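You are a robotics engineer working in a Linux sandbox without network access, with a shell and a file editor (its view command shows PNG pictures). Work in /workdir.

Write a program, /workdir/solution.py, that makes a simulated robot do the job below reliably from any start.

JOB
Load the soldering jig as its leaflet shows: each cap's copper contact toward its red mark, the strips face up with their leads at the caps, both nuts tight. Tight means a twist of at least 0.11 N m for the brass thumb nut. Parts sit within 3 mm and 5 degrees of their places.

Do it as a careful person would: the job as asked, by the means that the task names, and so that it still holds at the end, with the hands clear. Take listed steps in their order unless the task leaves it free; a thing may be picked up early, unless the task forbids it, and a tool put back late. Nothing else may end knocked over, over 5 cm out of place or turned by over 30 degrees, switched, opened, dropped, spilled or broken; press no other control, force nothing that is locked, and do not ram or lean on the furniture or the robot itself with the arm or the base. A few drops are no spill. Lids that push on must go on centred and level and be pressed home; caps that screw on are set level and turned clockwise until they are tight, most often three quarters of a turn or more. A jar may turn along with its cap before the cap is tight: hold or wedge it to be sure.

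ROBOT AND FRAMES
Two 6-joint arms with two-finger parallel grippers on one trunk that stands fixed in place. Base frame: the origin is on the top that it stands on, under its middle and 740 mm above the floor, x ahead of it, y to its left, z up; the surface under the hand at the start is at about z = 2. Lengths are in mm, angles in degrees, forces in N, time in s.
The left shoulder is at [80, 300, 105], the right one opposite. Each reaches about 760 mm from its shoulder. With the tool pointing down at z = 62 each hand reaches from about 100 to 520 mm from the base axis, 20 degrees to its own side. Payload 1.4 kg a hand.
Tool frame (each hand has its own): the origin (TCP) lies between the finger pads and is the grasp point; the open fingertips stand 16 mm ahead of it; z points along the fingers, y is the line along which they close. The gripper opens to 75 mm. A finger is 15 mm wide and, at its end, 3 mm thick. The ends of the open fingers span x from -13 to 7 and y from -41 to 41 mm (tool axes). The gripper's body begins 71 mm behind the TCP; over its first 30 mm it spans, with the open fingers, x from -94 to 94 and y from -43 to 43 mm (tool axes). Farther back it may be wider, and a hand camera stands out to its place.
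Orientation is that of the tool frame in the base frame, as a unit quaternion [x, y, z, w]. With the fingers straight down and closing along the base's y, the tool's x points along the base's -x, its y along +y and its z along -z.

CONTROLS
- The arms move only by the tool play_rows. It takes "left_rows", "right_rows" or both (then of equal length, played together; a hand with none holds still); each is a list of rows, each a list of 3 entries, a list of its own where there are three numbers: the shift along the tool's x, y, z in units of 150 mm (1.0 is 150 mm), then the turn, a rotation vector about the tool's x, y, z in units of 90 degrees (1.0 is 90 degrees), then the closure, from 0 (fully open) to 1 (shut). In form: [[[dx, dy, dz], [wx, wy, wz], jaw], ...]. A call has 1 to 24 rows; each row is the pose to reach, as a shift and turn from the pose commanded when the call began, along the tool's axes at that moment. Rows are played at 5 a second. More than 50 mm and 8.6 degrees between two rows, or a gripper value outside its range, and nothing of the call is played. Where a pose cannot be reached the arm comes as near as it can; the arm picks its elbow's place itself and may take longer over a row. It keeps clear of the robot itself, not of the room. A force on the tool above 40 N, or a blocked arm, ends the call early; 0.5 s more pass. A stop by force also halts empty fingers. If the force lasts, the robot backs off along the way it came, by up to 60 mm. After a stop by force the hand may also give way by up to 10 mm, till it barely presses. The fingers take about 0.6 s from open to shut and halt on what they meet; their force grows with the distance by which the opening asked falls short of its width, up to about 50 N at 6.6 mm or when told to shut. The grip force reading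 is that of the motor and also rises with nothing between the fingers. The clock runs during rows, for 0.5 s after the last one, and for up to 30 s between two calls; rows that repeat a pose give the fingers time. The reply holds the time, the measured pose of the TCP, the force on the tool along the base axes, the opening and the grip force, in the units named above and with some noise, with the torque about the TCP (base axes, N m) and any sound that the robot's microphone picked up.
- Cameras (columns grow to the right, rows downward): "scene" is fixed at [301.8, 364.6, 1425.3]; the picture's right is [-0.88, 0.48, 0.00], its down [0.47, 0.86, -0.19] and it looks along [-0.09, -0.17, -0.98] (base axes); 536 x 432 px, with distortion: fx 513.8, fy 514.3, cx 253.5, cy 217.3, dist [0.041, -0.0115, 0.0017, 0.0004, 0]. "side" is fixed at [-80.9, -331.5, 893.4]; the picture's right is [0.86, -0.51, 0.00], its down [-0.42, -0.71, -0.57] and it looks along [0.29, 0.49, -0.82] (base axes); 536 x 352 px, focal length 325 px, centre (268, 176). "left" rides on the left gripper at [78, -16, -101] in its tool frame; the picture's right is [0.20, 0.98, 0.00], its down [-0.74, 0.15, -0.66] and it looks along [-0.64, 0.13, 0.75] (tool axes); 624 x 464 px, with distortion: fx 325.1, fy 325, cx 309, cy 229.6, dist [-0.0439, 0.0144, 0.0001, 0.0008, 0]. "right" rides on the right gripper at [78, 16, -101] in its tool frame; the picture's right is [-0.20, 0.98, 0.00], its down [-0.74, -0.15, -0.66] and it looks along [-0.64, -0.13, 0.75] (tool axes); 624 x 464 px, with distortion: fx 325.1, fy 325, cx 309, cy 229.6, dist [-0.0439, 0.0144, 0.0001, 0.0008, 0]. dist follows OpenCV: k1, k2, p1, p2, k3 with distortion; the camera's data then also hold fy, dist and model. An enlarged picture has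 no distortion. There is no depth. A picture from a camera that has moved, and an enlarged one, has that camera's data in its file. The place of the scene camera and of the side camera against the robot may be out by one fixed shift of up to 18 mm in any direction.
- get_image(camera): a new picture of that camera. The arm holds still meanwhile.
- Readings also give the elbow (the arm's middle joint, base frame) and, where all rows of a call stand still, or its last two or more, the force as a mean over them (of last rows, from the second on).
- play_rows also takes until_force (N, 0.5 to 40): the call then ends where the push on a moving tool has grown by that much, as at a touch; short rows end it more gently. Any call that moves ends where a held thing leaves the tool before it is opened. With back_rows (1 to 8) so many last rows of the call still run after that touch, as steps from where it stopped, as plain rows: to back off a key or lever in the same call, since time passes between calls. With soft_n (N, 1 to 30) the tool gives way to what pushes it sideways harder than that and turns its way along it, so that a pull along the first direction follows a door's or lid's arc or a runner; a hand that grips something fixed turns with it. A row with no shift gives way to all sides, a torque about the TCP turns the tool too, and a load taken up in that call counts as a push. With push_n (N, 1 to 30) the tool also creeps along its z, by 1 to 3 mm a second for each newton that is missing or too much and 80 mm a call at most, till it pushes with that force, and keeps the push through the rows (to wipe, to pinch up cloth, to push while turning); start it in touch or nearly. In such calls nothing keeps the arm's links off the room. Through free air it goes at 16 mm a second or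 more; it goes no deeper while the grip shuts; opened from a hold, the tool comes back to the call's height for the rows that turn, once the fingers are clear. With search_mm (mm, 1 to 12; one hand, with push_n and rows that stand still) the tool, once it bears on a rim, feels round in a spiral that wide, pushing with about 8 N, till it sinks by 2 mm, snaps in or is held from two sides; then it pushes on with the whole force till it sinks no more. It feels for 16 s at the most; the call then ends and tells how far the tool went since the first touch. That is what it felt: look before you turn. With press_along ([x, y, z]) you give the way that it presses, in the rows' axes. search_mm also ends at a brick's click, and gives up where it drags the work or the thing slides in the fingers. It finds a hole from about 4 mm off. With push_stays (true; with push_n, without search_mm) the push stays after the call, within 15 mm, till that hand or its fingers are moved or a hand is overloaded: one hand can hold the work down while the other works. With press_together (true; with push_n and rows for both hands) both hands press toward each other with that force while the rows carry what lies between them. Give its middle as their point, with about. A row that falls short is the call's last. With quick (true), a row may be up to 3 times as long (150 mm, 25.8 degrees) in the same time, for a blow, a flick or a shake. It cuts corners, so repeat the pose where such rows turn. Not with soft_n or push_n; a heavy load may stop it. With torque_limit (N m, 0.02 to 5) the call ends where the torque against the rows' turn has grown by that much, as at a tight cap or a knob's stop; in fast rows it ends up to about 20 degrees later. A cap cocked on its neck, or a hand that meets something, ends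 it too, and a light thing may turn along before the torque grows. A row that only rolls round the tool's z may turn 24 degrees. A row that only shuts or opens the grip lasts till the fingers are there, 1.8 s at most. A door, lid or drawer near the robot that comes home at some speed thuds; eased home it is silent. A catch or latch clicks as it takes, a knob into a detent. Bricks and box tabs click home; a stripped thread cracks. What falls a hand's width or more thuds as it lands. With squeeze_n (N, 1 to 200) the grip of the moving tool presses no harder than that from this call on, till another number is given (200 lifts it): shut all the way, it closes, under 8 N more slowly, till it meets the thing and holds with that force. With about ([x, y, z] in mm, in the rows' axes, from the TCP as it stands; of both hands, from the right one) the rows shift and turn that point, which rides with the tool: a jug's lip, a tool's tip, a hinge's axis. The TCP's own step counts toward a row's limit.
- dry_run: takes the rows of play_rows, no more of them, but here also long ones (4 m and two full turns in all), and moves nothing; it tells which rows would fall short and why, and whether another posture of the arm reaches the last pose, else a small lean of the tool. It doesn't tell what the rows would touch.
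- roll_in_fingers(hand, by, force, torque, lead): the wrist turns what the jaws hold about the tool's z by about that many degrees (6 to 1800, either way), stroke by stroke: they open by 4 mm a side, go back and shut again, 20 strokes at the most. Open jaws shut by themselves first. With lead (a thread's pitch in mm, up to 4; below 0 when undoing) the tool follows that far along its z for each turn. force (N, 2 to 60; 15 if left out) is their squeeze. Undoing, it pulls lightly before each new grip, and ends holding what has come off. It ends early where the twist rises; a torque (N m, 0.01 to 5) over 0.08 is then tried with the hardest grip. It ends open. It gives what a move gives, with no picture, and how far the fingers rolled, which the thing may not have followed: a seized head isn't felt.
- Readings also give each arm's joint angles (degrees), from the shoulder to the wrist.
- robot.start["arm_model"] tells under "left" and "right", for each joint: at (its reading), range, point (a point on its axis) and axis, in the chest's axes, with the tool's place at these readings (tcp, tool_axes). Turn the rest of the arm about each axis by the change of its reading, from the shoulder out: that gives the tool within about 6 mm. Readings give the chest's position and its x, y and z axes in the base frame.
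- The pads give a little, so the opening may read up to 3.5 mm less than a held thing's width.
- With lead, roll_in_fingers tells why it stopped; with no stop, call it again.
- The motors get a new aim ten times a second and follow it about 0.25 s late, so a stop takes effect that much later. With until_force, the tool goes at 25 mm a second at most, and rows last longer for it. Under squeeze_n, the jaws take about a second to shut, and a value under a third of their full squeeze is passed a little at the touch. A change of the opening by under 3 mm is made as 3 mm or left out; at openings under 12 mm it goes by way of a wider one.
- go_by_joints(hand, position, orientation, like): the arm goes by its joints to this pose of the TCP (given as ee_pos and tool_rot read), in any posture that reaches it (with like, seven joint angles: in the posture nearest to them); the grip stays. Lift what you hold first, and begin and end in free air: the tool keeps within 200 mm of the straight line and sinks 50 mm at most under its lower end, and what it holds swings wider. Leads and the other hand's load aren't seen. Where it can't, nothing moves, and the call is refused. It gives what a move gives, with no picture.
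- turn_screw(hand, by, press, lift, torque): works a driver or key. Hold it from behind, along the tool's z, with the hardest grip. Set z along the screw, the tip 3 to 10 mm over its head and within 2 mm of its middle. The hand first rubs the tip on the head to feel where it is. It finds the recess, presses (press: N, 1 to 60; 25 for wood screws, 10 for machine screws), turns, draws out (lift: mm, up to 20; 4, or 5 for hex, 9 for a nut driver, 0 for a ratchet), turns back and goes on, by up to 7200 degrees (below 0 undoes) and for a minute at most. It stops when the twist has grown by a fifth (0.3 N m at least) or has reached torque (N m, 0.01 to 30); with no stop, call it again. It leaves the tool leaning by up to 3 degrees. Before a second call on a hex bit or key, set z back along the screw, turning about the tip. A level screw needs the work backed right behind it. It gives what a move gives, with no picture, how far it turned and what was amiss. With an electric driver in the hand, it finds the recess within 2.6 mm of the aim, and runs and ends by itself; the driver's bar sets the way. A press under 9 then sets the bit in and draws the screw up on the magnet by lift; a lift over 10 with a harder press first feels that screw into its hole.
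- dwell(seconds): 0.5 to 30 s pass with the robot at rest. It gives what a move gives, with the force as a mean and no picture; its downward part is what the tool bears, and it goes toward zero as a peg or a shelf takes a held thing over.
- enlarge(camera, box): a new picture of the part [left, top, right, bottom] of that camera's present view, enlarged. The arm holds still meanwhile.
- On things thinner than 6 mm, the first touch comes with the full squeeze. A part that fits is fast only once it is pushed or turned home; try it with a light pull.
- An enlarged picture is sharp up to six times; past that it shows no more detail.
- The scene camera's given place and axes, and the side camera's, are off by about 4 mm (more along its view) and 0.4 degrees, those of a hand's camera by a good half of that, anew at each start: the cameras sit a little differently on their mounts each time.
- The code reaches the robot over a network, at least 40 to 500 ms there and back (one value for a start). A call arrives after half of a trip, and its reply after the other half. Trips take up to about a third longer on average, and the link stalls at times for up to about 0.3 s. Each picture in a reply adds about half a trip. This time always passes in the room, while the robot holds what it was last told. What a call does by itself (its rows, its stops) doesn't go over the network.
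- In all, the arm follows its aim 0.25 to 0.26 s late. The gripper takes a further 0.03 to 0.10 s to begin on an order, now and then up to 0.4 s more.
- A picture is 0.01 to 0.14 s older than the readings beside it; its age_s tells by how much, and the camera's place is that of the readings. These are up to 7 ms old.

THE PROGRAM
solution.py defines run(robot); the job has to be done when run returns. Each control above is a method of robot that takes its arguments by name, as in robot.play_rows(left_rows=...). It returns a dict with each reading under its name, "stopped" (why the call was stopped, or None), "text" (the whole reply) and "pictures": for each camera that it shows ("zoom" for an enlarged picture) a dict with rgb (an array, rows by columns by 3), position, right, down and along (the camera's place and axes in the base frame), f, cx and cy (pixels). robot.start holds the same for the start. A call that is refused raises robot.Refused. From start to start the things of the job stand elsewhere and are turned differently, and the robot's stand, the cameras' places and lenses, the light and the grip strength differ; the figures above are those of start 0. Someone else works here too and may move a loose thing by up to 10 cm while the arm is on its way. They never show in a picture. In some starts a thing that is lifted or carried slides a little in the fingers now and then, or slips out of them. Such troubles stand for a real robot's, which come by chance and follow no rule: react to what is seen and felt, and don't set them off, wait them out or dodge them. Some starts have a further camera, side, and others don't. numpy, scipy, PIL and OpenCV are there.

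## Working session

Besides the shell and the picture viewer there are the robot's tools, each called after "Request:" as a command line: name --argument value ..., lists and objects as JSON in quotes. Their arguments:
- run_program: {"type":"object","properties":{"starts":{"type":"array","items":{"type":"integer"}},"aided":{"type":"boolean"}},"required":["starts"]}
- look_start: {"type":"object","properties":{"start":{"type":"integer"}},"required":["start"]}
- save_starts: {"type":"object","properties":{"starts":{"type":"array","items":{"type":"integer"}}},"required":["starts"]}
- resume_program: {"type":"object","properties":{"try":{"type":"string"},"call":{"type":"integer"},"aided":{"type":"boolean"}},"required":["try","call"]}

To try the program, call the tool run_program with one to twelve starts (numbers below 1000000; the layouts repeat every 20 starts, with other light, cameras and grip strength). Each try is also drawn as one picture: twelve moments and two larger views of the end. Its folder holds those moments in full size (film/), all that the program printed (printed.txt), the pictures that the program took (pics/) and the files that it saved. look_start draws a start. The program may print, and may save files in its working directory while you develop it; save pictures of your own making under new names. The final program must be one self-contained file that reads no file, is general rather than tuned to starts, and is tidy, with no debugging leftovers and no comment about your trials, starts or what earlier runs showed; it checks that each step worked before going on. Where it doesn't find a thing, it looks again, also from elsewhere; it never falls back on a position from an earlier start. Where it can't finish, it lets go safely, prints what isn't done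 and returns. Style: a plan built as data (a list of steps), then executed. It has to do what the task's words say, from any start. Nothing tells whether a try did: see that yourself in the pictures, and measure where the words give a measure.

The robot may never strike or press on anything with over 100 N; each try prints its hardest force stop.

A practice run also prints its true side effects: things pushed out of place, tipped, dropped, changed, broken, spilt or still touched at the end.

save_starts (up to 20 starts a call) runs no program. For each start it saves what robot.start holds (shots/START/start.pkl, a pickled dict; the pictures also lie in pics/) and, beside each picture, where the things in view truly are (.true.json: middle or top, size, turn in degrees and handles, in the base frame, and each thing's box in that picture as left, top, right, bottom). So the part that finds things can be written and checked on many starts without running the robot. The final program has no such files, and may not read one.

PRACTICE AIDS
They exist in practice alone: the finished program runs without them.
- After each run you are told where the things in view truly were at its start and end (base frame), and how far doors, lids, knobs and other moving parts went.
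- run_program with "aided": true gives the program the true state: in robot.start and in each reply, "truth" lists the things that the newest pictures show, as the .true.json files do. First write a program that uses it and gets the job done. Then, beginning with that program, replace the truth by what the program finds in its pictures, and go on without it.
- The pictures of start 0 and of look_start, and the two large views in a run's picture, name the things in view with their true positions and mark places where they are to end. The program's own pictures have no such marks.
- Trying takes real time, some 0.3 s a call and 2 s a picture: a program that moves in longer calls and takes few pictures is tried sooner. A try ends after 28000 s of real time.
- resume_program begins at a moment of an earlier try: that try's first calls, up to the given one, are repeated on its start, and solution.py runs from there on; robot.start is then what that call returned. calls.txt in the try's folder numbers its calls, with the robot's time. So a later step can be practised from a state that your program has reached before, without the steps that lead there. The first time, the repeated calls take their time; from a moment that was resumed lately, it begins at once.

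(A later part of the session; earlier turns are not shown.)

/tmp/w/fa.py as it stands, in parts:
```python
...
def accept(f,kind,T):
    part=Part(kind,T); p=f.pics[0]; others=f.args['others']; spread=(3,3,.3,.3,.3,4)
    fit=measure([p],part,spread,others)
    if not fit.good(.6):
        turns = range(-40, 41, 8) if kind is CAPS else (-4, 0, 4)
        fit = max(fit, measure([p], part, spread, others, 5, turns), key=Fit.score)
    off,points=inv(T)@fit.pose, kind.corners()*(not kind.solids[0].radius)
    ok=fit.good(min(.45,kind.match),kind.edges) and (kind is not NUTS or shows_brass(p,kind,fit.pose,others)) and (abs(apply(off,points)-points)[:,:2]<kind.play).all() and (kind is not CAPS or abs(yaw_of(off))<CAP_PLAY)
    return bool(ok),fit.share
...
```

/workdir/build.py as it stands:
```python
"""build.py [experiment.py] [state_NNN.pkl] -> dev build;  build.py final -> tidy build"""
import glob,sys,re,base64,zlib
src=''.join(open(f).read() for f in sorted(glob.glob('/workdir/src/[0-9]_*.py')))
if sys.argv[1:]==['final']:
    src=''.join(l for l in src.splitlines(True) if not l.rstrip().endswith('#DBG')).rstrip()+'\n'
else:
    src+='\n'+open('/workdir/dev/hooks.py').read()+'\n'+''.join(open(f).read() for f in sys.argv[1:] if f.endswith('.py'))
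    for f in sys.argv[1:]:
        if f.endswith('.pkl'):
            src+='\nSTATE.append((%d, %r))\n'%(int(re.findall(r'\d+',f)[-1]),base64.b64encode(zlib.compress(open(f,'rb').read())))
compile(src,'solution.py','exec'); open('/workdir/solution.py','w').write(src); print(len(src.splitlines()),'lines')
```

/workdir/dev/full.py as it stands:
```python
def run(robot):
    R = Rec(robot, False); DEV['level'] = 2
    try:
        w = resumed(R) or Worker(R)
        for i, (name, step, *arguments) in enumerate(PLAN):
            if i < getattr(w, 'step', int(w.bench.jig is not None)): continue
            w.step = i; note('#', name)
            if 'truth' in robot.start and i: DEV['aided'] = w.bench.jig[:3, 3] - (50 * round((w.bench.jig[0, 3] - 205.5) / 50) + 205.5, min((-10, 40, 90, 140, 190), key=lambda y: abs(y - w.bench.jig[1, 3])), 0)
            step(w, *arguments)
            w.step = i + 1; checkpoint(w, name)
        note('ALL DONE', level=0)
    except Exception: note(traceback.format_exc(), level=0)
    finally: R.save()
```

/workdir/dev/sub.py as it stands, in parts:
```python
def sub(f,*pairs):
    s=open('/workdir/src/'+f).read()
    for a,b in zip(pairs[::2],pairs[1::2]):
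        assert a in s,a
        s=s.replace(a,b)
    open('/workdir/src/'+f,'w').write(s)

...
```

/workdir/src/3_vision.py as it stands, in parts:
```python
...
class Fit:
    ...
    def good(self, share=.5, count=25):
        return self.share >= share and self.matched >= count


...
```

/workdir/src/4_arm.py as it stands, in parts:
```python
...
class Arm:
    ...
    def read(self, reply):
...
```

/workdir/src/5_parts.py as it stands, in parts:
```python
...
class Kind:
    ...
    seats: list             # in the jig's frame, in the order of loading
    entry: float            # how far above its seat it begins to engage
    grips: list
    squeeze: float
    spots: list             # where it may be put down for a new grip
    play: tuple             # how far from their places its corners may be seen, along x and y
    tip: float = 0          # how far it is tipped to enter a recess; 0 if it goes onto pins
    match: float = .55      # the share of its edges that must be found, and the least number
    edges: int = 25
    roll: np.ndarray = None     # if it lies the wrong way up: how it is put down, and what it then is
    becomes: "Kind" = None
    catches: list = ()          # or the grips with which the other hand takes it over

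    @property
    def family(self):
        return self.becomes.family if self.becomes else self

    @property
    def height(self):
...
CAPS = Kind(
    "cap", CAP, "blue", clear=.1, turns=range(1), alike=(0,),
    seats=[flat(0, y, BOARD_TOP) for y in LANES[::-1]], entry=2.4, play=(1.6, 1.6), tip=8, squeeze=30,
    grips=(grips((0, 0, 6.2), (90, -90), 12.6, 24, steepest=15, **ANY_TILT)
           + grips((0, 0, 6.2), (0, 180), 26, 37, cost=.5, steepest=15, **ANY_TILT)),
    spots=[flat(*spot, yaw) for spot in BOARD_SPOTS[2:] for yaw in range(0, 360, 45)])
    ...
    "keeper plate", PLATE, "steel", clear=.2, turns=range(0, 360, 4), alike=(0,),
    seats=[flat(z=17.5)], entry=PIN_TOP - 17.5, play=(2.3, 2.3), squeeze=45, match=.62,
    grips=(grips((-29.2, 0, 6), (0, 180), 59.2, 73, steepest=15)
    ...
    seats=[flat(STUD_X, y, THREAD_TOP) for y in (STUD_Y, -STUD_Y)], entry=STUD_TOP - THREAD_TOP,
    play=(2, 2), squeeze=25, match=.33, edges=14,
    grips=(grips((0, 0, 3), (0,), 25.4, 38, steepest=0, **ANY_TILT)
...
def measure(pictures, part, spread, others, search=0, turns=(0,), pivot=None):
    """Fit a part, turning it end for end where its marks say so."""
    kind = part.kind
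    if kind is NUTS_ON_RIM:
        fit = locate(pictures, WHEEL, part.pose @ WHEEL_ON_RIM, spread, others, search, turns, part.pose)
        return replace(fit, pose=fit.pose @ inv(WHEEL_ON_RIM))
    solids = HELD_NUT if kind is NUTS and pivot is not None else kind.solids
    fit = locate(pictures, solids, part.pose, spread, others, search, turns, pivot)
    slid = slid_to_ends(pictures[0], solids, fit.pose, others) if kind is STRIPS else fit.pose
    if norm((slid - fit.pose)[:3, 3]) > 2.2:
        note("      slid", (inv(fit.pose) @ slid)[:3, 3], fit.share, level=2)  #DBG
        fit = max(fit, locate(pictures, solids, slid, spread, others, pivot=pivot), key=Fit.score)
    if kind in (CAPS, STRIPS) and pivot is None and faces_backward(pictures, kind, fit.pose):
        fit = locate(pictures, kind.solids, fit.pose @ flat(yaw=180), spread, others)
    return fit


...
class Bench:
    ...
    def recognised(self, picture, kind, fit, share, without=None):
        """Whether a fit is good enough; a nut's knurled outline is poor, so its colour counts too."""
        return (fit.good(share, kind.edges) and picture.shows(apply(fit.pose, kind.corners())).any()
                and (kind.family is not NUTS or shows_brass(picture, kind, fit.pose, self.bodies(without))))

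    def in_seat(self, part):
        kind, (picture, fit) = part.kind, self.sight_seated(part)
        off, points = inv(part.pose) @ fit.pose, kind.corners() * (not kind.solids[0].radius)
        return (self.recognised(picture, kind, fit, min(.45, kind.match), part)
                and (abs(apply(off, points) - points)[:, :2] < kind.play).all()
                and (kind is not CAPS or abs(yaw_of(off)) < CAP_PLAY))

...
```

```bash
cd /workdir && cat src/7_skills.py
```

```text
# ------------------------------------------------------------------------------ skills

HAND_SPREAD = np.repeat((3, .6), 3)         # of a calibrated hand about its expected pose
HELD_SPREAD = (4, .4, 2, 1, 4, 1)           # of a part in the fingers, in the hand's axes
SWAY = np.array([.5, 1, 1, 0, -1, -1, -.5, 0])
NUDGES = ((0, 0), (0, 0), (.9, 0), (-.9, 0), (0, .9), (0, -.9))     # for each try at a seat
INWARD, ASIDE = (-45, 200), (105, 200)      # azimuth and radius of a hand that is drawn in
BEHIND = (140, 330)                         # behind the bench an arm hides nothing from above
SNUG, TIGHT = .1, .2                        # N m on a nut; the job asks for 0.11


class Worker:
    """The two arms at the bench. One works at a time while the other is parked."""

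    def __init__(self, robot):
        self.robot, self.bench = robot, Bench(robot)
        self.arms = [Arm(robot, side) for side in SIDES]
        self.parked = set()

    # ---- getting about

    def swing_out(self, arm, *places):
        """Draw the arm in and swing it out to its own side, through places (azimuth, radius)."""
        arm.set_out()
        drawn_in = hand_at_rest(arm.side, np.clip(arm.joints[0], -45, 45), 200, 130)
        route = [] if abs(arm.joints[0]) > 90 else [arm.calibration.joints(drawn_in)]
        if route and self.bench.leaflet is not None:
            route = route_to(arm, drawn_in, self.bench.room(), round(arm.width))
        rests = [hand_at_rest(arm.side, azimuth * SIDES[arm.side], radius, 130) for azimuth, radius in places]
        arm.follow(route + [joints_for(arm.side, T) for T in rests], rest=1)

    def park(self, arm):
        if arm not in self.parked:
            self.swing_out(arm, ASIDE, BEHIND)
            arm.forget_aim()
            self.parked.add(arm)

    def park_all(self):
        for arm in self.arms:
            self.park(arm)

    def travel(self, arm, hand, move=None, **options):
        """Park the other arm and go to a pose."""
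        self.park(next(other for other in self.arms if other is not arm))
        self.go(arm, hand, move, **options)

    def go(self, arm, hand, move=None, **options):
        """Go to a pose by a clear route; with a move, its part is in the fingers."""
        if arm in self.parked:
            self.parked.remove(arm)
            self.swing_out(arm, ASIDE)
        arm.set_out()
        room, load = self.bench.room(move and move.part), move and (move.part.kind, move.hold)
        arm.follow(route_to(arm, hand, room, round(arm.width), load, **options))

    def withdraw(self):
        """Let go, lift and park whichever hand is at work."""
        for arm in self.arms:
            if arm not in self.parked:
                with contextlib.suppress(Trouble):
                    if arm.jaw == 1:        # open fingers stay still, lest they drag what they stand on
                        arm.set_opening(min(arm.width + 10, FULL_OPENING))
                    arm.lift(30)
                self.park(arm)

    # ---- looking about

    def glance(self, arm):
        """A picture of the middle of the bench, from a parked arm that stays drawn in."""
        self.parked.remove(arm)
        self.swing_out(arm, ASIDE, INWARD)
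        picture = arm.look()
        self.park(arm)
        return picture

    def find_layout(self):
        """Find the jig and the leaflet from above, if need be with a hint from either hand."""
        for hint in itertools.chain([None], map(self.glance, self.arms)):
            if self.bench.find_jig(hint) and self.bench.find_leaflet():
                return
        raise Trouble("the jig and its leaflet were not found")

    def safe_views(self, arm, xs, ys, marks):
        """Hand poses high over the mat, with their joints and the marks that each one shows."""
        room, picture = self.bench.room(), arm.look()
        for x, y, yaw, pitch in itertools.product(xs, ys, range(-150, 181, 30), (-15, 15)):
            hand = self.bench.jig @ hand_pose((x, y, 115), yaw, pitch)
            joints, picture.pose = arm.calibration.joints(hand), hand @ arm.mount
            if joint_margin(joints) > 5 and room.gap(arm_cloud(arm, joints, FULL_OPENING)) > 30:
                yield hand, joints, picture.shows(marks) & (norm(marks - picture.eye, axis=1) < 380)

    def sight_jig(self, arm, picture, calibrated=True):
        """Correct the hand's pose, and with it the picture's, by where the jig shows."""
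        hand, jig, (solids, others) = arm.hand, self.bench.jig, self.bench.landmarks()
        find = functools.partial(locate, [picture], solids, others=others, pivot=hand)
        fit = find(jig, HAND_SPREAD, reaches=NEAR) if calibrated else Fit(jig)
        if not fit.good(.58, 140):
            if calibrated:
                fit = find(jig, 2 * HAND_SPREAD, search=12, reaches=FAR)
            else:
                widely = dict(spread=6 * HAND_SPREAD, search=30, turns=(-6, -2, 2, 6), reaches=FAR)
                fit = max((find(jig @ flat(y=y), **widely) for y in range(-45, 46, 15)), key=Fit.score)
                fit = best_lane([picture], solids, fit, 6 * HAND_SPREAD, others, hand)
            if not fit.good(.65, 300):
                note("    jig NOT seen", (jig @ inv(fit.pose) @ hand - hand)[:3, 3], turn_of(jig @ inv(fit.pose)), fit.share, fit.matched)  #DBG
                return
        note("    jig seen", (jig @ inv(fit.pose) @ hand - hand)[:3, 3], turn_of(jig @ inv(fit.pose)), fit.share, fit.matched)  #DBG
        arm.calibration.learn(arm.joints, jig @ inv(fit.pose) @ hand)
        picture.pose = arm.hand @ arm.mount

    def calibrate(self, arm):
        """Sight the jig in postures that differ as much as they can."""
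        marks = apply(self.bench.jig, [(x, y, 20) for x in (-20, 45, 175) for y in range(-130, 131, 26)])
        views = [(hand, joints * (2, 1, 1, 1, 1, .6)) for hand, joints, shown
                 in self.safe_views(arm, (-60, 20, 100), range(-260, 261, 65), marks) if shown.mean() > .45]
        note("    views", len(views))  #DBG
        sightings, used = arm.calibration.sightings, []
        while views and len(used) < 12 and len(sightings) < 5:
            middle = np.mean([posture for _, posture in views], 0)
            novelty = [min((norm(posture - other) for other in used), default=-norm(posture - middle))
                       for _, posture in views]
            hand, posture = views.pop(int(np.argmax(novelty)))
            used.append(posture)
            with contextlib.suppress(NoWay):
                self.travel(arm, hand, heights=(115, 140))
                self.sight_jig(arm, arm.look(), calibrated=False)
        if len(sightings) < 4:
            raise Trouble(f"the {arm.side} camera could not make out the jig")

    def take_stock(self, kinds=()):
        """Check the seats of these kinds, and look afresh for all parts that are not in theirs."""
        self.park_all()
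        self.bench.inspect(kinds)
        self.bench.survey([kind for kind in KINDS if self.bench.free_seats(kind)])

    def search(self, kind):
        """Look for missing parts with the hands' cameras, first where the scene camera is blind."""
        bench = self.bench
        marks = apply(bench.jig, grid(*(range(*ends, 30) for ends in bench.AREA), [10]))
        eye = bench.overview.eye
        blind = first_hits([(LEAFLET, bench.leaflet)], eye, marks - eye)[1] < 1
        worth = np.where(blind | ~bench.overview.shows(marks), 5., 1)
        views = [(arm, hand, shown) for arm in self.arms for hand, _, shown
                 in self.safe_views(arm, range(-60, 341, 80), range(-450, 451, 100), marks)]
        for _ in range(12):
            arm, hand, shown = max(views, key=lambda view: worth @ view[2])
            worth[shown] /= 20
            with contextlib.suppress(NoWay):
                arm.set_opening(FULL_OPENING)
                self.travel(arm, hand, heights=(115, 140))
                picture = arm.look()
                bench.spot(kind, [picture], functools.partial(arm.look_closer, picture))
            if bench.loose(kind) or not bench.missing(kind):
                return
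        raise Trouble(f"a {kind.name} was not found")

    # ---- taking

    def views(self, arm, picture, part):
        """The pictures from the hand that measure a part best."""
        if part.kind.family in (PLATES, BARS):
            return [picture]
        long = part.kind.family is STRIPS
        middle = apply(arm.hand, (15, 0, 0)) if long else part.pose[:3, 3]
        close = arm.look_closer(picture, middle + [(x, y, 0) for x in span(42) for y in span(42)])
        return [picture, close] if long else [close]

    def look_at(self, arm, part, roughly):
        """Measure a lying part with the hand's camera.

        The bar's ends, and a nut on its rim, are made out only by the scene camera.
        """
        if part.kind is NUTS_ON_RIM:
            return
        kind, picture, others = part.kind, arm.look(), self.bench.bodies(part)
        pictures = [picture] if roughly else self.views(arm, picture, part)
        search, turns = (20, (-6, 0, 6)) if roughly else (4, (0,))
        for spread in (LEVEL_SPREAD, LEANING_SPREAD) if kind.lies_level(part.pose) else (LEANING_SPREAD,):
            fit = measure(pictures, part, spread, others, search, turns)
            if kind.family is PLATES and roughly:
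                fit = best_lane(pictures, kind.solids, fit, spread, others)
            if fit.good():
                break
        change = inv(part.pose) @ fit.pose
        note("    looked", kind.name, change[:3, 3], turn_of(change), fit.share, fit.matched)  #DBG
        if kind.family is BARS:
            fit.pose = fit.pose @ flat(y=-change[1, 3])
        if not fit.good() or (abs(change[0, 3]) > 6 if kind.family is BARS else norm(change[:2, 3]) > 25):
            raise Trouble(f"the {kind.name} is not where it was")
        if kind.alike == ANY_YAW:
            fit.pose = fit.pose @ flat(yaw=-yaw_of(change))
        part.pose = levelled(fit.pose) if spread is LEVEL_SPREAD else fit.pose

    def fetch(self, move):
        """Take a part and lift it."""
        arm, grip, part, kind = move.arm, move.grip, move.part, move.part.kind
        part.pose, room = move.origin, self.bench.room(part)

        def over(height):
            return arm.within_reach(raised(part.pose @ grip.hand, kind.height - grip.hand[2, 3] + height))

        near = arm.calibration.joints(over(12))
        arm.set_opening(max([grip.opening] + [opening for opening in (40, 55, FULL_OPENING)
                                              if room.gap(arm_cloud(arm, near, opening)) > 5]))
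        self.travel(arm, over(25))
        self.look_at(arm, part, roughly=True)
        change = inv(move.origin) @ part.pose
        if norm(change[:2, 3]) > 6 or abs(yaw_of(change)) > 10:
            if strain(arm, part.pose @ grip.hand, grip.opening, room) == np.inf:
                raise Trouble(f"the {kind.name} lies otherwise than it did")
            self.travel(arm, over(25))
        arm.line(over(12))
        self.look_at(arm, part, roughly=False)
        grasp = part.pose @ grip.hand
        arm.set_opening(grip.opening)
        arm.settle(over(6), 1.5)
        arm.line(grasp, step=4)
        note("    at grasp", (inv(grasp) @ arm.hand)[:3, 3], turn_of(inv(grasp) @ arm.hand), arm.force)  #DBG
        short = (arm.hand - grasp)[2, 3]
        if short > 2 and arm.force[2] < 7:
            arm.line(raised(grasp, 1 - short))
        if (arm.hand - grasp)[2, 3] > 3:
            raise Trouble(f"the fingers met something beside the {kind.name}")
        if grip.grounded:
            arm.touch_down(6, .8, 3)
        arm.set_opening(0, kind.squeeze)
        note("    gripped", arm.width, arm.reply[f"{arm.side}_finger_force"], (inv(grasp) @ arm.hand)[:3, 3], turn_of(inv(grasp) @ arm.hand))  #DBG
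        move.check_grip()
        move.hold = inv(arm.hand) @ part.pose
        move.hold[1, 3] = inv(grip.hand)[1, 3]
        engaged = any(kind.overlap(part.pose, self.bench.jig @ T) for T in kind.seats)
        part.seat = None
        arm.lift(15 + kind.entry * engaged, 5)
        move.check_grip()

    # ---- placing

    def look_held(self, move):
        """Measure the hand against the jig, and the part in the hand."""
        arm, part, others = move.arm, move.part, self.bench.bodies(move.part)
        move.check_grip()
        picture = arm.look()
        part.pose = arm.hand @ move.hold
        self.sight_jig(arm, picture)
        hand = arm.hand
        part.pose = hand @ move.hold
        pictures = self.views(arm, picture, part)
        if part.kind is BARS:
            above = self.bench.scene(apply(part.pose, BARS.corners(15)))
            part.pose = part.pose @ flat(y=np.mean(shifts_of_holes(above, part.pose) or [0]))
            above.cover(arm_cloud(arm, arm.joints, round(arm.width)))
            pictures.append(above)
        fit = measure(pictures, part, HELD_SPREAD, others, 0 if part.kind is BARS else 4, pivot=hand)
        note("    held", (inv(hand) @ fit.pose @ inv(move.hold))[:3, 3], turn_of(inv(hand) @ fit.pose @ inv(move.hold)), fit.share, fit.matched)  #DBG
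        if not fit.good(.25 if part.kind is NUTS else .35, part.kind.edges):
            raise Trouble(f"the {part.kind.name} is not in the fingers as it was taken")
        part.pose, move.hold = fit.pose, inv(hand) @ fit.pose

    def line_up(self, move, place):
        """Bring the held part to a pose in free air, by sight."""
        move.arm.line(move.hand_at(raised(place, 1.5)))
        self.look_held(move)
        move.arm.settle(move.hand_at(place), 1.2, move.part.kind.reach / 2)

    def feel_rim(self, move, place):
        """Touch the part down at a known height, which settles how far it is from the camera."""
        arm, kind = move.arm, move.part.kind
        self.line_up(move, raised(place, 3))
        hand = arm.touch_down(13)
        if hand is None:
            raise Trouble("the jig was not felt where it was seen")
        seen, eye = hand @ move.hold, (hand @ arm.mount)[:3, 3]
        nearest = np.clip(apply(inv(seen), eye)[0], *span(np.ptp(footprint(kind.solids)) / 2))
        ray = apply(seen, (nearest, 0, 0)) - eye
        felt = pose(ray * (place - seen)[2, 3] / ray[2]) @ seen
        note("    rim", (seen - place)[:3, 3], turn_of(inv(place) @ seen), arm.force)  #DBG
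        move.hold = inv(hand) @ (levelled(felt) if kind is STRIPS else felt)

    def enter_recess(self, move, goal):
        """Set the part in tipped, slide its low edge to the wall and lay it level."""
        arm, kind = move.arm, move.part.kind
        _, lead, angle = best_tip(arm, kind, move.goal, move.grip, self.bench.room(move.part))
        along, tilt = np.cross(UP, lead), functools.partial(tipped, kind, goal, lead)
        self.feel_rim(move, pose(kind.entry * UP - 3.5 * lead) @ goal)
        arm.settle(move.hand_at(tilt(angle, 1.8, 4)), 1.2, kind.reach / 2)
        steps = [(tilt(angle, 1.8, above), 0 * UP) for above in (2.7, 1.3, 0)]
        if kind is STRIPS:
            # Toward the caps first: the other way, a lead could drop behind a cap and drag it round.
            steps += [(tilt(angle, 1.8), -push * goal[:3, 0] - 2 * UP) for push in 3.5 * SWAY]
        steps += [(tilt(angle), push * lead - 1.5 * UP) for push in (0, 1, 2, 3, 3)]
        steps += [(tilt(angle * t), 3 * lead - 2 * UP) for t in np.linspace(1, 0, 7)]
        steps += [(goal, push * way - 2.5 * UP) for way in (along, lead) for push in 2 * SWAY]
        arm.press([(move.hand_at(T), force) for T, force in steps + [(goal, -4 * UP)]], rest=3)
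        off = inv(goal) @ arm.unloaded_hand @ move.hold
        note("    entered", lead, angle, off[:3, 3], turn_of(off), arm.force, dev_truth(kind, goal))  #DBG
        return off[2, 3] < .1 and off[0, 3] < 2.8

    def enter_pins(self, move, goal):
        """Lower the part over its pins or studs, swaying it if it lands on top of them."""
        arm, kind = move.arm, move.part.kind
        self.line_up(move, raised(goal, kind.entry + 3))
        hand = arm.touch_down(10, 1.5)
        if hand is not None:
            note("    blocked", (inv(goal) @ hand @ move.hold)[:3, 3], arm.force, dev_truth(kind, goal))  #DBG
            arm.press([(hand, push * way - 2.5 * UP) for way in np.eye(3)[:2] for push in 2 * SWAY])
            if arm.touch_down(5, 1.5) is not None:
                return False
        self.look_held(move)
        off = inv(goal) @ move.part.pose
        note("    engaged", off[:3, 3], turn_of(off), arm.force, dev_truth(kind, goal))  #DBG
        if off[2, 3] > kind.entry - 3.5 or tilt_of(off) > 1.3 + 40 / kind.reach:
            return False
        arm.line(raised(arm.hand, min(0, 3 - off[2, 3])), step=3)
        hand = arm.touch_down(9)
        note("    landed", None if hand is None else (inv(goal) @ hand @ move.hold)[:3, 3], arm.force, dev_truth(kind, goal))  #DBG
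        height = -np.inf if hand is None else (hand @ move.hold - goal)[2, 3]
        if kind is NUTS and height < -5:
            move.part.kind = UPTURNED_NUTS
            raise Trouble("the nut finds no thread, so it is upside down")
        return height < 3

    def seat(self, move):
        arm, kind = move.arm, move.part.kind
        self.travel(arm, move.hand_at(raised(move.goal, kind.entry + 14)), move)
        enter = self.enter_recess if kind.tip else self.enter_pins
        for nudge in NUDGES:
            if enter(move, flat(*nudge) @ move.goal):
                move.part.seat = move.seat
                return self.let_go(move, move.goal)
            arm.lift((move.goal - arm.hand @ move.hold)[2, 3] + kind.entry + 6, 3)
        raise Trouble(f"the {kind.name} did not go into its place")

    def hand_over(self, move):
        """Hold an upturned part out sideways for the other hand, which takes it from the far side."""
        giver, part = move.arm, move.part
        _, meeting, onward = best_handover(self.bench, self.arms, giver, part.kind, move.grip)
        receiver, catch = onward.arm, onward.grip
        self.travel(giver, move.hand_at(meeting), move)
        giver.settle(move.hand_at(meeting), 2)
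        move.check_grip()
        part.pose, grasp = meeting, onward.origin @ catch.hand
        receiver.set_opening(catch.opening)
        self.go(receiver, grasp @ DRAWN_BACK)
        receiver.settle(grasp @ flat(z=-25), 2)
        receiver.line(grasp, step=4)
        dev_look(self, "before catch", part.kind, meeting)  #DBG
        receiver.set_opening(0, part.kind.squeeze)
        note("    caught", receiver.width, (inv(grasp) @ receiver.hand)[:3, 3], receiver.force, giver.force)  #DBG
        if not catch.holds(receiver):
            receiver.set_opening(catch.opening)
            receiver.line(grasp @ DRAWN_BACK)
            raise Trouble(f"the {receiver.side} hand missed the {part.kind.name}")
        giver.set_opening(move.grip.opening)
        part.kind, part.pose = part.kind.becomes, onward.origin
        move.arm, move.grip, move.hold = receiver, catch, inv(catch.hand)
        move.origin = move.goal = onward.goal
        giver.line(giver.within_reach(giver.hand @ DRAWN_BACK))

    def set_down(self, move, place):
        self.travel(move.arm, move.hand_at(raised(place, 16)), move)
        move.check_grip()
        move.arm.settle(move.hand_at(raised(place, 7)), 2)
        move.arm.touch_down(14, 1.5, 2 if tilt_of(place) > 45 else 5)     # a push would roll it back
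        self.let_go(move, place)

    def let_go(self, move, place):
        arm, move.part.pose, move.hold = move.arm, place, None
        arm.set_opening(move.grip.opening)
        if abs(arm.hand[2, 1]) > .5:        # one finger lies under the part
            arm.line(arm.within_reach(arm.hand @ flat(z=-20)), step=3)
        arm.lift(move.part.kind.height - move.grip.hand[2, 3] + 12)

    def back_out(self, move):
        """After a mishap: put back what is still held, and take the hand away."""
        if move.hold is not None and move.arm.width > 2:
            try:
                move.arm.lift(15 + move.part.kind.entry)
                self.set_down(move, move.origin)
            except Trouble:
                if move.hold is not None and move.arm.width > 2:
                    move.arm.touch_down(90, 3)
        if move.hold is not None:
            self.bench.parts.remove(move.part)
        self.withdraw()

    # ---- turning

    def reach_into_jig(self, arm, hand, opening):
        """Put open fingers around a part that is in its seat."""
        arm.set_opening(opening)
        self.travel(arm, raised(hand, 22))
        self.sight_jig(arm, arm.look())
        arm.settle(raised(hand, 12), 1.5)
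        arm.line(hand, step=4)

    def turn_back(self, cap, yaw):
        """Turn a cap in its pocket from this yaw to its proper one."""
        seen = cap.pose @ flat(yaw=yaw)
        arm, grip = best_turn(self.bench, self.arms, cap, seen)
        self.reach_into_jig(arm, seen @ grip.hand, grip.opening)
        arm.set_opening(0, 12)
        if not grip.holds(arm):
            raise Trouble("the fingers missed the cap")
        arm.line(cap.pose @ grip.hand)
        arm.set_opening(grip.opening)
        arm.lift(22)

    def stroke(self, arm, nut, yaws, squeeze, twist):
        """Turn the nut through the yaws and go back open.

        Gives the angle at which the nut withstood the twist, or infinity if it never did.
        """
        def route(yaws):
            return [arm.calibration.joints(screw_pose(nut, yaw)) for yaw in yaws]

        arm.set_opening(0, squeeze)
        if not NUTS.grips[0].holds(arm):
            raise Trouble("the fingers missed the nut")
        start, withstood = yaw_of(arm.hand), False
        before = arm.torque[2]  #DBG
        try:
            arm.follow(route(yaws[1:]), rest=1, torque_limit=twist)
        except Stopped:
            withstood = "torque" in (arm.reply["stopped"] or "")
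            if not withstood:
                raise
        turned = (start - yaw_of(arm.hand) + 90) % 360 - 90
        note("    stroke", twist, turned, withstood, (arm.hand - screw_pose(nut, 0))[:3, 3], arm.width, arm.force, before, arm.torque[2], nut.pose[2, 3], dev_truth(NUTS, nut.pose))  #DBG
        nut.pose[2, 3] = max(BAR_TOP, nut.pose[2, 3] - THREAD_LEAD * turned / 360)
        arm.set_opening(SCREW_OPENING)
        arm.restore_aim()
        arm.follow(route(np.linspace(yaws[0] - turned, yaws[0], int(abs(turned) / 7) + 2)))
        return turned if withstood else np.inf
```

```bash
cd /workdir && cat src/8_run.py; cat dev/st.py dev/sub.py
```

```text
# ------------------------------------------------------------------------------- steps

TRIES = 40      # carries at the most in one step


def get_ready(worker):
    """Find the jig, the leaflet and the parts, and calibrate both arms."""
    for arm in worker.arms:
        for azimuth in (105, 90, 75):
            worker.swing_out(arm, (azimuth, 200))
            if arm.find_fingertips():
                break
        worker.park(arm)
    worker.find_layout()
    worker.take_stock()
    for arm in worker.arms[::-1]:
        worker.calibrate(arm)


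def carry(worker, move):
    """Make a move; whether it went as planned."""
    kind = move.part.kind
    note("move", kind.name, move.seat, move.arm.side, move.cost, apply(inv(worker.bench.jig), move.origin[:3, 3]), tilt_of(move.origin), "to", apply(inv(worker.bench.jig), move.goal[:3, 3]), move.grip.width, move.grip.hand[2, :2])  #DBG
    try:
        worker.fetch(move)
        if move.seat is not None:
            worker.seat(move)
        elif tilt_of(move.goal) < 45:
            worker.set_down(move, move.goal)
        elif kind.catches:
            worker.hand_over(move)
            worker.set_down(move, move.goal)
        else:
            worker.set_down(move, move.goal)
            move.part.kind, move.part.pose = kind.becomes, move.goal @ inv(kind.roll)
        return True
    except (Trouble, worker.robot.Refused) as trouble:
        print(f"Trying again: {trouble}")
        note("TROUBLE", kind.name, trouble, level=0)  #DBG
        worker.back_out(move)
        return False


def load(worker, *kinds):
    """Fill every seat of these kinds, each of which lies on those before it."""
    bench, failures, planned, stuck = worker.bench, [], False, 0
    for _ in range(TRIES):
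        if not planned:
            worker.take_stock(kinds)
        kind = next((kind for kind in kinds if bench.free_seats(kind)), None)
        if kind is None:
            return
        covering = bench.on_jig(kinds[kinds.index(kind) + 1:])[-1:]
        if not covering and not bench.loose(kind):
            worker.search(kind)
        odd = covering or [part for part in bench.loose(kind) if part.kind.becomes]
        bench.berth = 0 if stuck else BERTH
        move = best_move(bench, worker.arms, odd[0].kind if odd else kind, failures, covering)
        stuck = 0 if move else stuck + 1
        if stuck > 3:
            raise Trouble(f"no {kind.name} can be brought to its place")
        done = move and carry(worker, move)
        bench.berth = BERTH
        if move and not done:
            failures.append(move)
        planned = done and not odd and bench.loose(kind)
        checkpoint(worker, kind.name)  #DBG
    raise Trouble("too many tries failed")


def straighten_caps(worker):
    """Turn back any cap that the leads of its strip have dragged round."""
    for cap in worker.bench.seated(CAPS):
        for tries_left in (3, 2, 1, 0):
            worker.park_all()
            yaw = yaw_of(inv(cap.pose) @ worker.bench.sight_seated(cap)[1].pose)
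            if abs(yaw) < CAP_PLAY:
                break
            if not tries_left:
                raise Trouble("a cap stays turned")
            note("TROUBLE cap turned", yaw, level=0)  #DBG
            try:
                worker.turn_back(cap, yaw)
            except (Trouble, worker.robot.Refused) as trouble:
                print(f"Trying again: {trouble}")
                worker.withdraw()


def run_near(worker, arm, nut, yaws):
    """Turn the nut to just above the bar, which would tip if one end were pressed alone."""
    for _ in range(int(3500 / np.ptp(yaws))):
        remaining = (nut.pose[2, 3] - BAR_TOP - .4) * 360 / THREAD_LEAD
        if remaining < 15:
            return
        worker.stroke(arm, nut, yaws[yaws[0] - yaws < remaining], 20, SNUG)
    raise Trouble("a nut does not turn freely")


def run_down(worker, arm, nut, yaws):
    """Turn the nut until it bears on the bar."""
    for _ in range(int(3500 / np.ptp(yaws))):
        if worker.stroke(arm, nut, yaws, 20, SNUG) < np.inf and nut.pose[2, 3] < BAR_TOP + 1.5:
            return
    raise Trouble("a nut does not come down on the bar")


def tighten(worker, arm, nut, yaws):
    """Turn slowly with the hardest grip, until the nut withstands the twist at once or thrice in a row."""
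    withstood = 0
    for attempt in range(16):
        turned = worker.stroke(arm, nut, yaws[0] - .8 * np.arange(22), 200, TIGHT)
        withstood = withstood + 1 if turned < np.inf else 0
        if turned < 4 or withstood == 3:
            return
        if attempt % 4 == 3 and not withstood:
            run_down(worker, arm, nut, yaws)
    raise Trouble("a nut does not get tight")


def screw(worker, seat, *stages):
    """Take hold of a nut on its stud and go through the stages, anew if the hand is disturbed."""
    nut = next(part for part in worker.bench.seated(NUTS) if part.seat == seat)
    for tries_left in (2, 1, 0):
        try:
            arm, yaws = best_stroke(worker.bench, worker.arms, nut)
            worker.reach_into_jig(arm, screw_pose(nut, yaws[0]), SCREW_OPENING)
            for stage in stages:
                stage(worker, arm, nut, yaws)
            return arm.lift(22)
        except (Trouble, worker.robot.Refused) as trouble:
            note("TROUBLE nut", trouble, level=0)  #DBG
            if not tries_left:
                raise
            print(f"Trying again: {trouble}")
            worker.withdraw()


def check_all(worker):
    worker.park_all()
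    worker.bench.inspect(KINDS)
    for kind in KINDS:
        if worker.bench.free_seats(kind):
            raise Trouble(f"a {kind.name} is not seen in its place")


PLAN = [
    ("find the parts and calibrate", get_ready),
    ("set the caps in their pockets", load, CAPS),
    ("lay the keeper plate on its pins", load, CAPS, PLATES),
    ("lay the strips in their slots", load, STRIPS),
    ("see that the caps still face their marks", straighten_caps),
    ("lay the pressure bar on its studs", load, STRIPS, BARS),
    ("put the nuts on the studs", load, STRIPS, BARS, NUTS),
    ("run the left nut down close to the bar", screw, 0, run_near),
    ("run the right nut down onto the bar", screw, 1, run_down),
    ("run the left nut down and tighten it", screw, 0, run_down, tighten),
    ("tighten the right nut", screw, 1, tighten),
    ("try the left nut again", screw, 0, tighten),
    ("draw the hands back and check the loaded jig", check_all),
]


def run(robot):
    worker = Worker(robot)
    for done, (name, step, *arguments) in enumerate(PLAN):
        try:
            step(worker, *arguments)
        except Exception as trouble:        # whatever it is, the hands must let go and draw back
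            print(f"Stopped: {trouble}. Not done:", "; ".join(entry[0] for entry in PLAN[done:]))
            with contextlib.suppress(Trouble, robot.Refused):
                worker.withdraw()
            return
        print("Done:", name)
exec(open('dev/load.py').read())
def state(run,n=None):
    d=f'/workdir/runs/{run}'
    class R: pass
    r=R(); r.start=pickle.load(open(d+'/log.pkl','rb'))[0][2]
    f=sorted(glob.glob(d+'/state_*.pkl'))[-1] if n is None else d+'/state_%03d.pkl'%n
    return load_state(open(f,'rb').read(),r)
def logof(run): return pickle.load(open(f'/workdir/runs/{run}'+'/log.pkl','rb'))
class F:
    """A saved fit."""
    def __init__(s,f):
        ps,s.args,s.pose,s.share=pickle.load(open(f,'rb')); s.f=f; s.name=f[:-4].split('/')[-1].split('_',3)[-1]; ex=s.args.pop('extra',[]); s.solids=globals()[s.name]+[Solid(**d) for d in ex] if ex else globals()[s.name]; s.pics=[]; s.n=int(f.split('/')[-1].split('_')[1])
        s.args['others']=[(globals()[n],T) for n,T in s.args['others']]
        for d in ps:
            p=Picture.__new__(Picture); p.__dict__.update(d); p.rgb=cv2.imdecode(d['rgb'],1); p.hidden=cv2.imdecode(d['hidden'],0)
            p.log=np.log(cv2.GaussianBlur(p.rgb.astype(np.float32),(0,0),.6)+12); s.pics.append(p)
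    def refit(s,solids=None,pics=None,**k): return locate(pics or s.pics,solids or s.solids,**dict(s.args,**k))
    def show(s,T=None,solids=None,sc=1.5): return [overlay(p,lambda p,T:visible_edges(p,solids or s.solids,T,s.args['others']),Fit(s.pose if T is None else T),sc) for p in s.pics]
def fits(run,kind='',lo=0,hi=1e9): return [F(f) for f in sorted(glob.glob(f'/workdir/runs/{run}/fit_*{kind}.pkl'),key=lambda f:int(f.split('/')[-1].split('_')[2])) if lo<=int(f.split('/')[-1].split('_')[1])<=hi]
def unpack(d):
    p=Picture.__new__(Picture); p.__dict__.update(d); p.rgb=cv2.imdecode(d['rgb'],1); p.hidden=cv2.imdecode(d['hidden'],0)
    p.log=np.log(cv2.GaussianBlur(p.rgb.astype(np.float32),(0,0),.6)+12); return p
def saved_pic(f):
    d=json.load(open(f[:-3]+'json')); d['rgb']=cv2.imread(f)[...,::-1].copy(); return Picture(d)
def sub(f,*pairs):
    s=open('/workdir/src/'+f).read()
    for a,b in zip(pairs[::2],pairs[1::2]):
        assert a in s,a
        s=s.replace(a,b)
    open('/workdir/src/'+f,'w').write(s)

def cut(f,a,b,new):
    s=open('/workdir/src/'+f).read(); i=s.index(a); j=s.index(b,i) if b else len(s)
    open('/workdir/src/'+f,'w').write(s[:i]+new+s[j:])
```

```bash
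cd /workdir && cp -r src src_old14 && cat > /tmp/w/e.py <<'EOF'
exec(open('/workdir/dev/sub.py').read())
sub('5_parts.py',
"""        if not fit.good(.6):
            turns = range(-40, 41, 8) if kind is CAPS else (-4, 0, 4)
""",
"""        if kind is CAPS or not fit.good(.6):        # a cap's round outline fits at any turn
            turns = range(-176, 180, 8) if kind is CAPS else (-4, 0, 4)
""",
"""self.recognised(picture, kind, fit, min(.45, kind.match), part)""",
"""self.recognised(picture, kind, fit, kind.seat_match, part)""",
"""    edges: int = 25
""",
"""    edges: int = 25
    seat_match: float = .45     # that share for a part in its seat
""",
"""play=(2.3, 2.3), squeeze=45, match=.62,""",
"""play=(2.3, 2.3), squeeze=45, match=.62, seat_match=.78,""",
"""match=.33, edges=14,""", """match=.33, edges=14, seat_match=.33,""",
"""[:3, 3]) > 2.2:""","""[:3, 3]) > 1.5:""")
s=open('/tmp/w/fa.py').read()
s=s.replace("if not fit.good(.6):","if kind is CAPS or not fit.good(.6):").replace("range(-40, 41, 8)","range(-176, 180, 8)").replace("min(.45,kind.match)","kind.seat_match")
open('/tmp/w/fa.py','w').write(s)
EOF
python3 /tmp/w/e.py && python3 build.py dev/full.py && time OPENBLAS_NUM_THREADS=1 timeout 570 python3 /tmp/w/fa.py
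```

```text
2452 lines
('CAP', (0, 0, 0)) accepted 48 / 48 [0.57 0.82 0.92]
('CAP', (0, 0, 6)) accepted 0 / 48 [0. 0. 0.]
('CAP', (0, 0, -10)) accepted 0 / 48 [0. 0. 0.]
('CAP', (0, 0, 15)) accepted 0 / 48 [0. 0. 0.]
('CAP', (0, 0, -22)) accepted 0 / 48 [0. 0. 0.]
('CAP', (0, 0, 30)) accepted 0 / 48 [0. 0. 0.]
('CAP', (0, 0, 45)) accepted 0 / 48 [0. 0. 0.]
('CAP', (0, 0, 90)) accepted 0 / 48 [0. 0. 0.]
('CAP', (0, 0, 180)) accepted 0 / 48 [0. 0. 0.]
('CAP', (4, 0, 0)) accepted 0 / 48 [0. 0. 0.]
('CAP', (0, 5, 0)) accepted 1 / 48 [0.59 0.59 0.59]
('CAP', (-8, 0, 0)) accepted 0 / 48 [0. 0. 0.]
('PLATE', (0, 0, 0)) accepted 48 / 48 [0.94 0.99 1.  ]
('PLATE', (4, 0, 0)) accepted 0 / 48 [0. 0. 0.]
('PLATE', (-7, 0, 0)) accepted 0 / 48 [0. 0. 0.]
('PLATE', (0, 4, 0)) accepted 0 / 48 [0. 0. 0.]
('PLATE', (0, -7, 0)) accepted 0 / 48 [0. 0. 0.]
('PLATE', (0, 12, 0)) accepted 0 / 48 [0. 0. 0.]
('PLATE', (0, 52, 0)) accepted 0 / 48 [0. 0. 0.]
('PLATE', (0, 0, 2)) accepted 0 / 48 [0. 0. 0.]
('PLATE', (0, 0, 180)) accepted 0 / 48 [0. 0. 0.]
('STRIP', (0, 0, 0)) accepted 48 / 48 [0.91 0.99 1.  ]
('STRIP', (3, 0, 0)) accepted 0 / 48 [0. 0. 0.]
('STRIP', (-4, 0, 0)) accepted 0 / 48 [0. 0. 0.]
('STRIP', (6, 0, 0)) accepted 0 / 48 [0. 0. 0.]
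('STRIP', (22, 0, 0)) accepted 0 / 48 [0. 0. 0.]
('STRIP', (-22, 0, 0)) accepted 0 / 48 [0. 0. 0.]
('STRIP', (0, 3, 0)) accepted 0 / 48 [0. 0. 0.]
('STRIP', (0, -6, 0)) accepted 0 / 48 [0. 0. 0.]
('STRIP', (0, 10.6, 0)) accepted 0 / 48 [0. 0. 0.]
('STRIP', (0, 0, 2)) accepted 0 / 48 [0. 0. 0.]
('STRIP', (0, 0, 5)) accepted 0 / 48 [0. 0. 0.]
('STRIP', (0, 0, 180)) accepted 0 / 48 [0. 0. 0.]
('BAR', (0, 0, 0)) accepted 48 / 48 [0.56 0.88 0.95]
('BAR', (4, 0, 0)) accepted 2 / 48 [0.61 0.65 0.7 ]
('BAR', (-7, 0, 0)) accepted 0 / 48 [0. 0. 0.]
('BAR', (14, 0, 0)) accepted 0 / 48 [0. 0. 0.]
('BAR', (0, 5, 0)) accepted 40 / 48 [0.52 0.85 0.95]
('BAR', (0, -10, 0)) accepted 42 / 48 [0.46 0.79 0.89]
('BAR', (0, 20, 0)) accepted 43 / 48 [0.47 0.73 0.82]
('BAR', (0, 0, 2)) accepted 0 / 48 [0. 0. 0.]
('NUT', (0, 0, 0)) accepted 48 / 48 [0.6  0.83 0.98]
('NUT', (4, 0, 0)) accepted 0 / 48 [0. 0. 0.]
('NUT', (0, -6, 0)) accepted 0 / 48 [0. 0. 0.]
('NUT', (10, 0, 0)) accepted 0 / 48 [0. 0. 0.]
real	3m22.849s
user	6m33.948s
sys	0m4.810s
```

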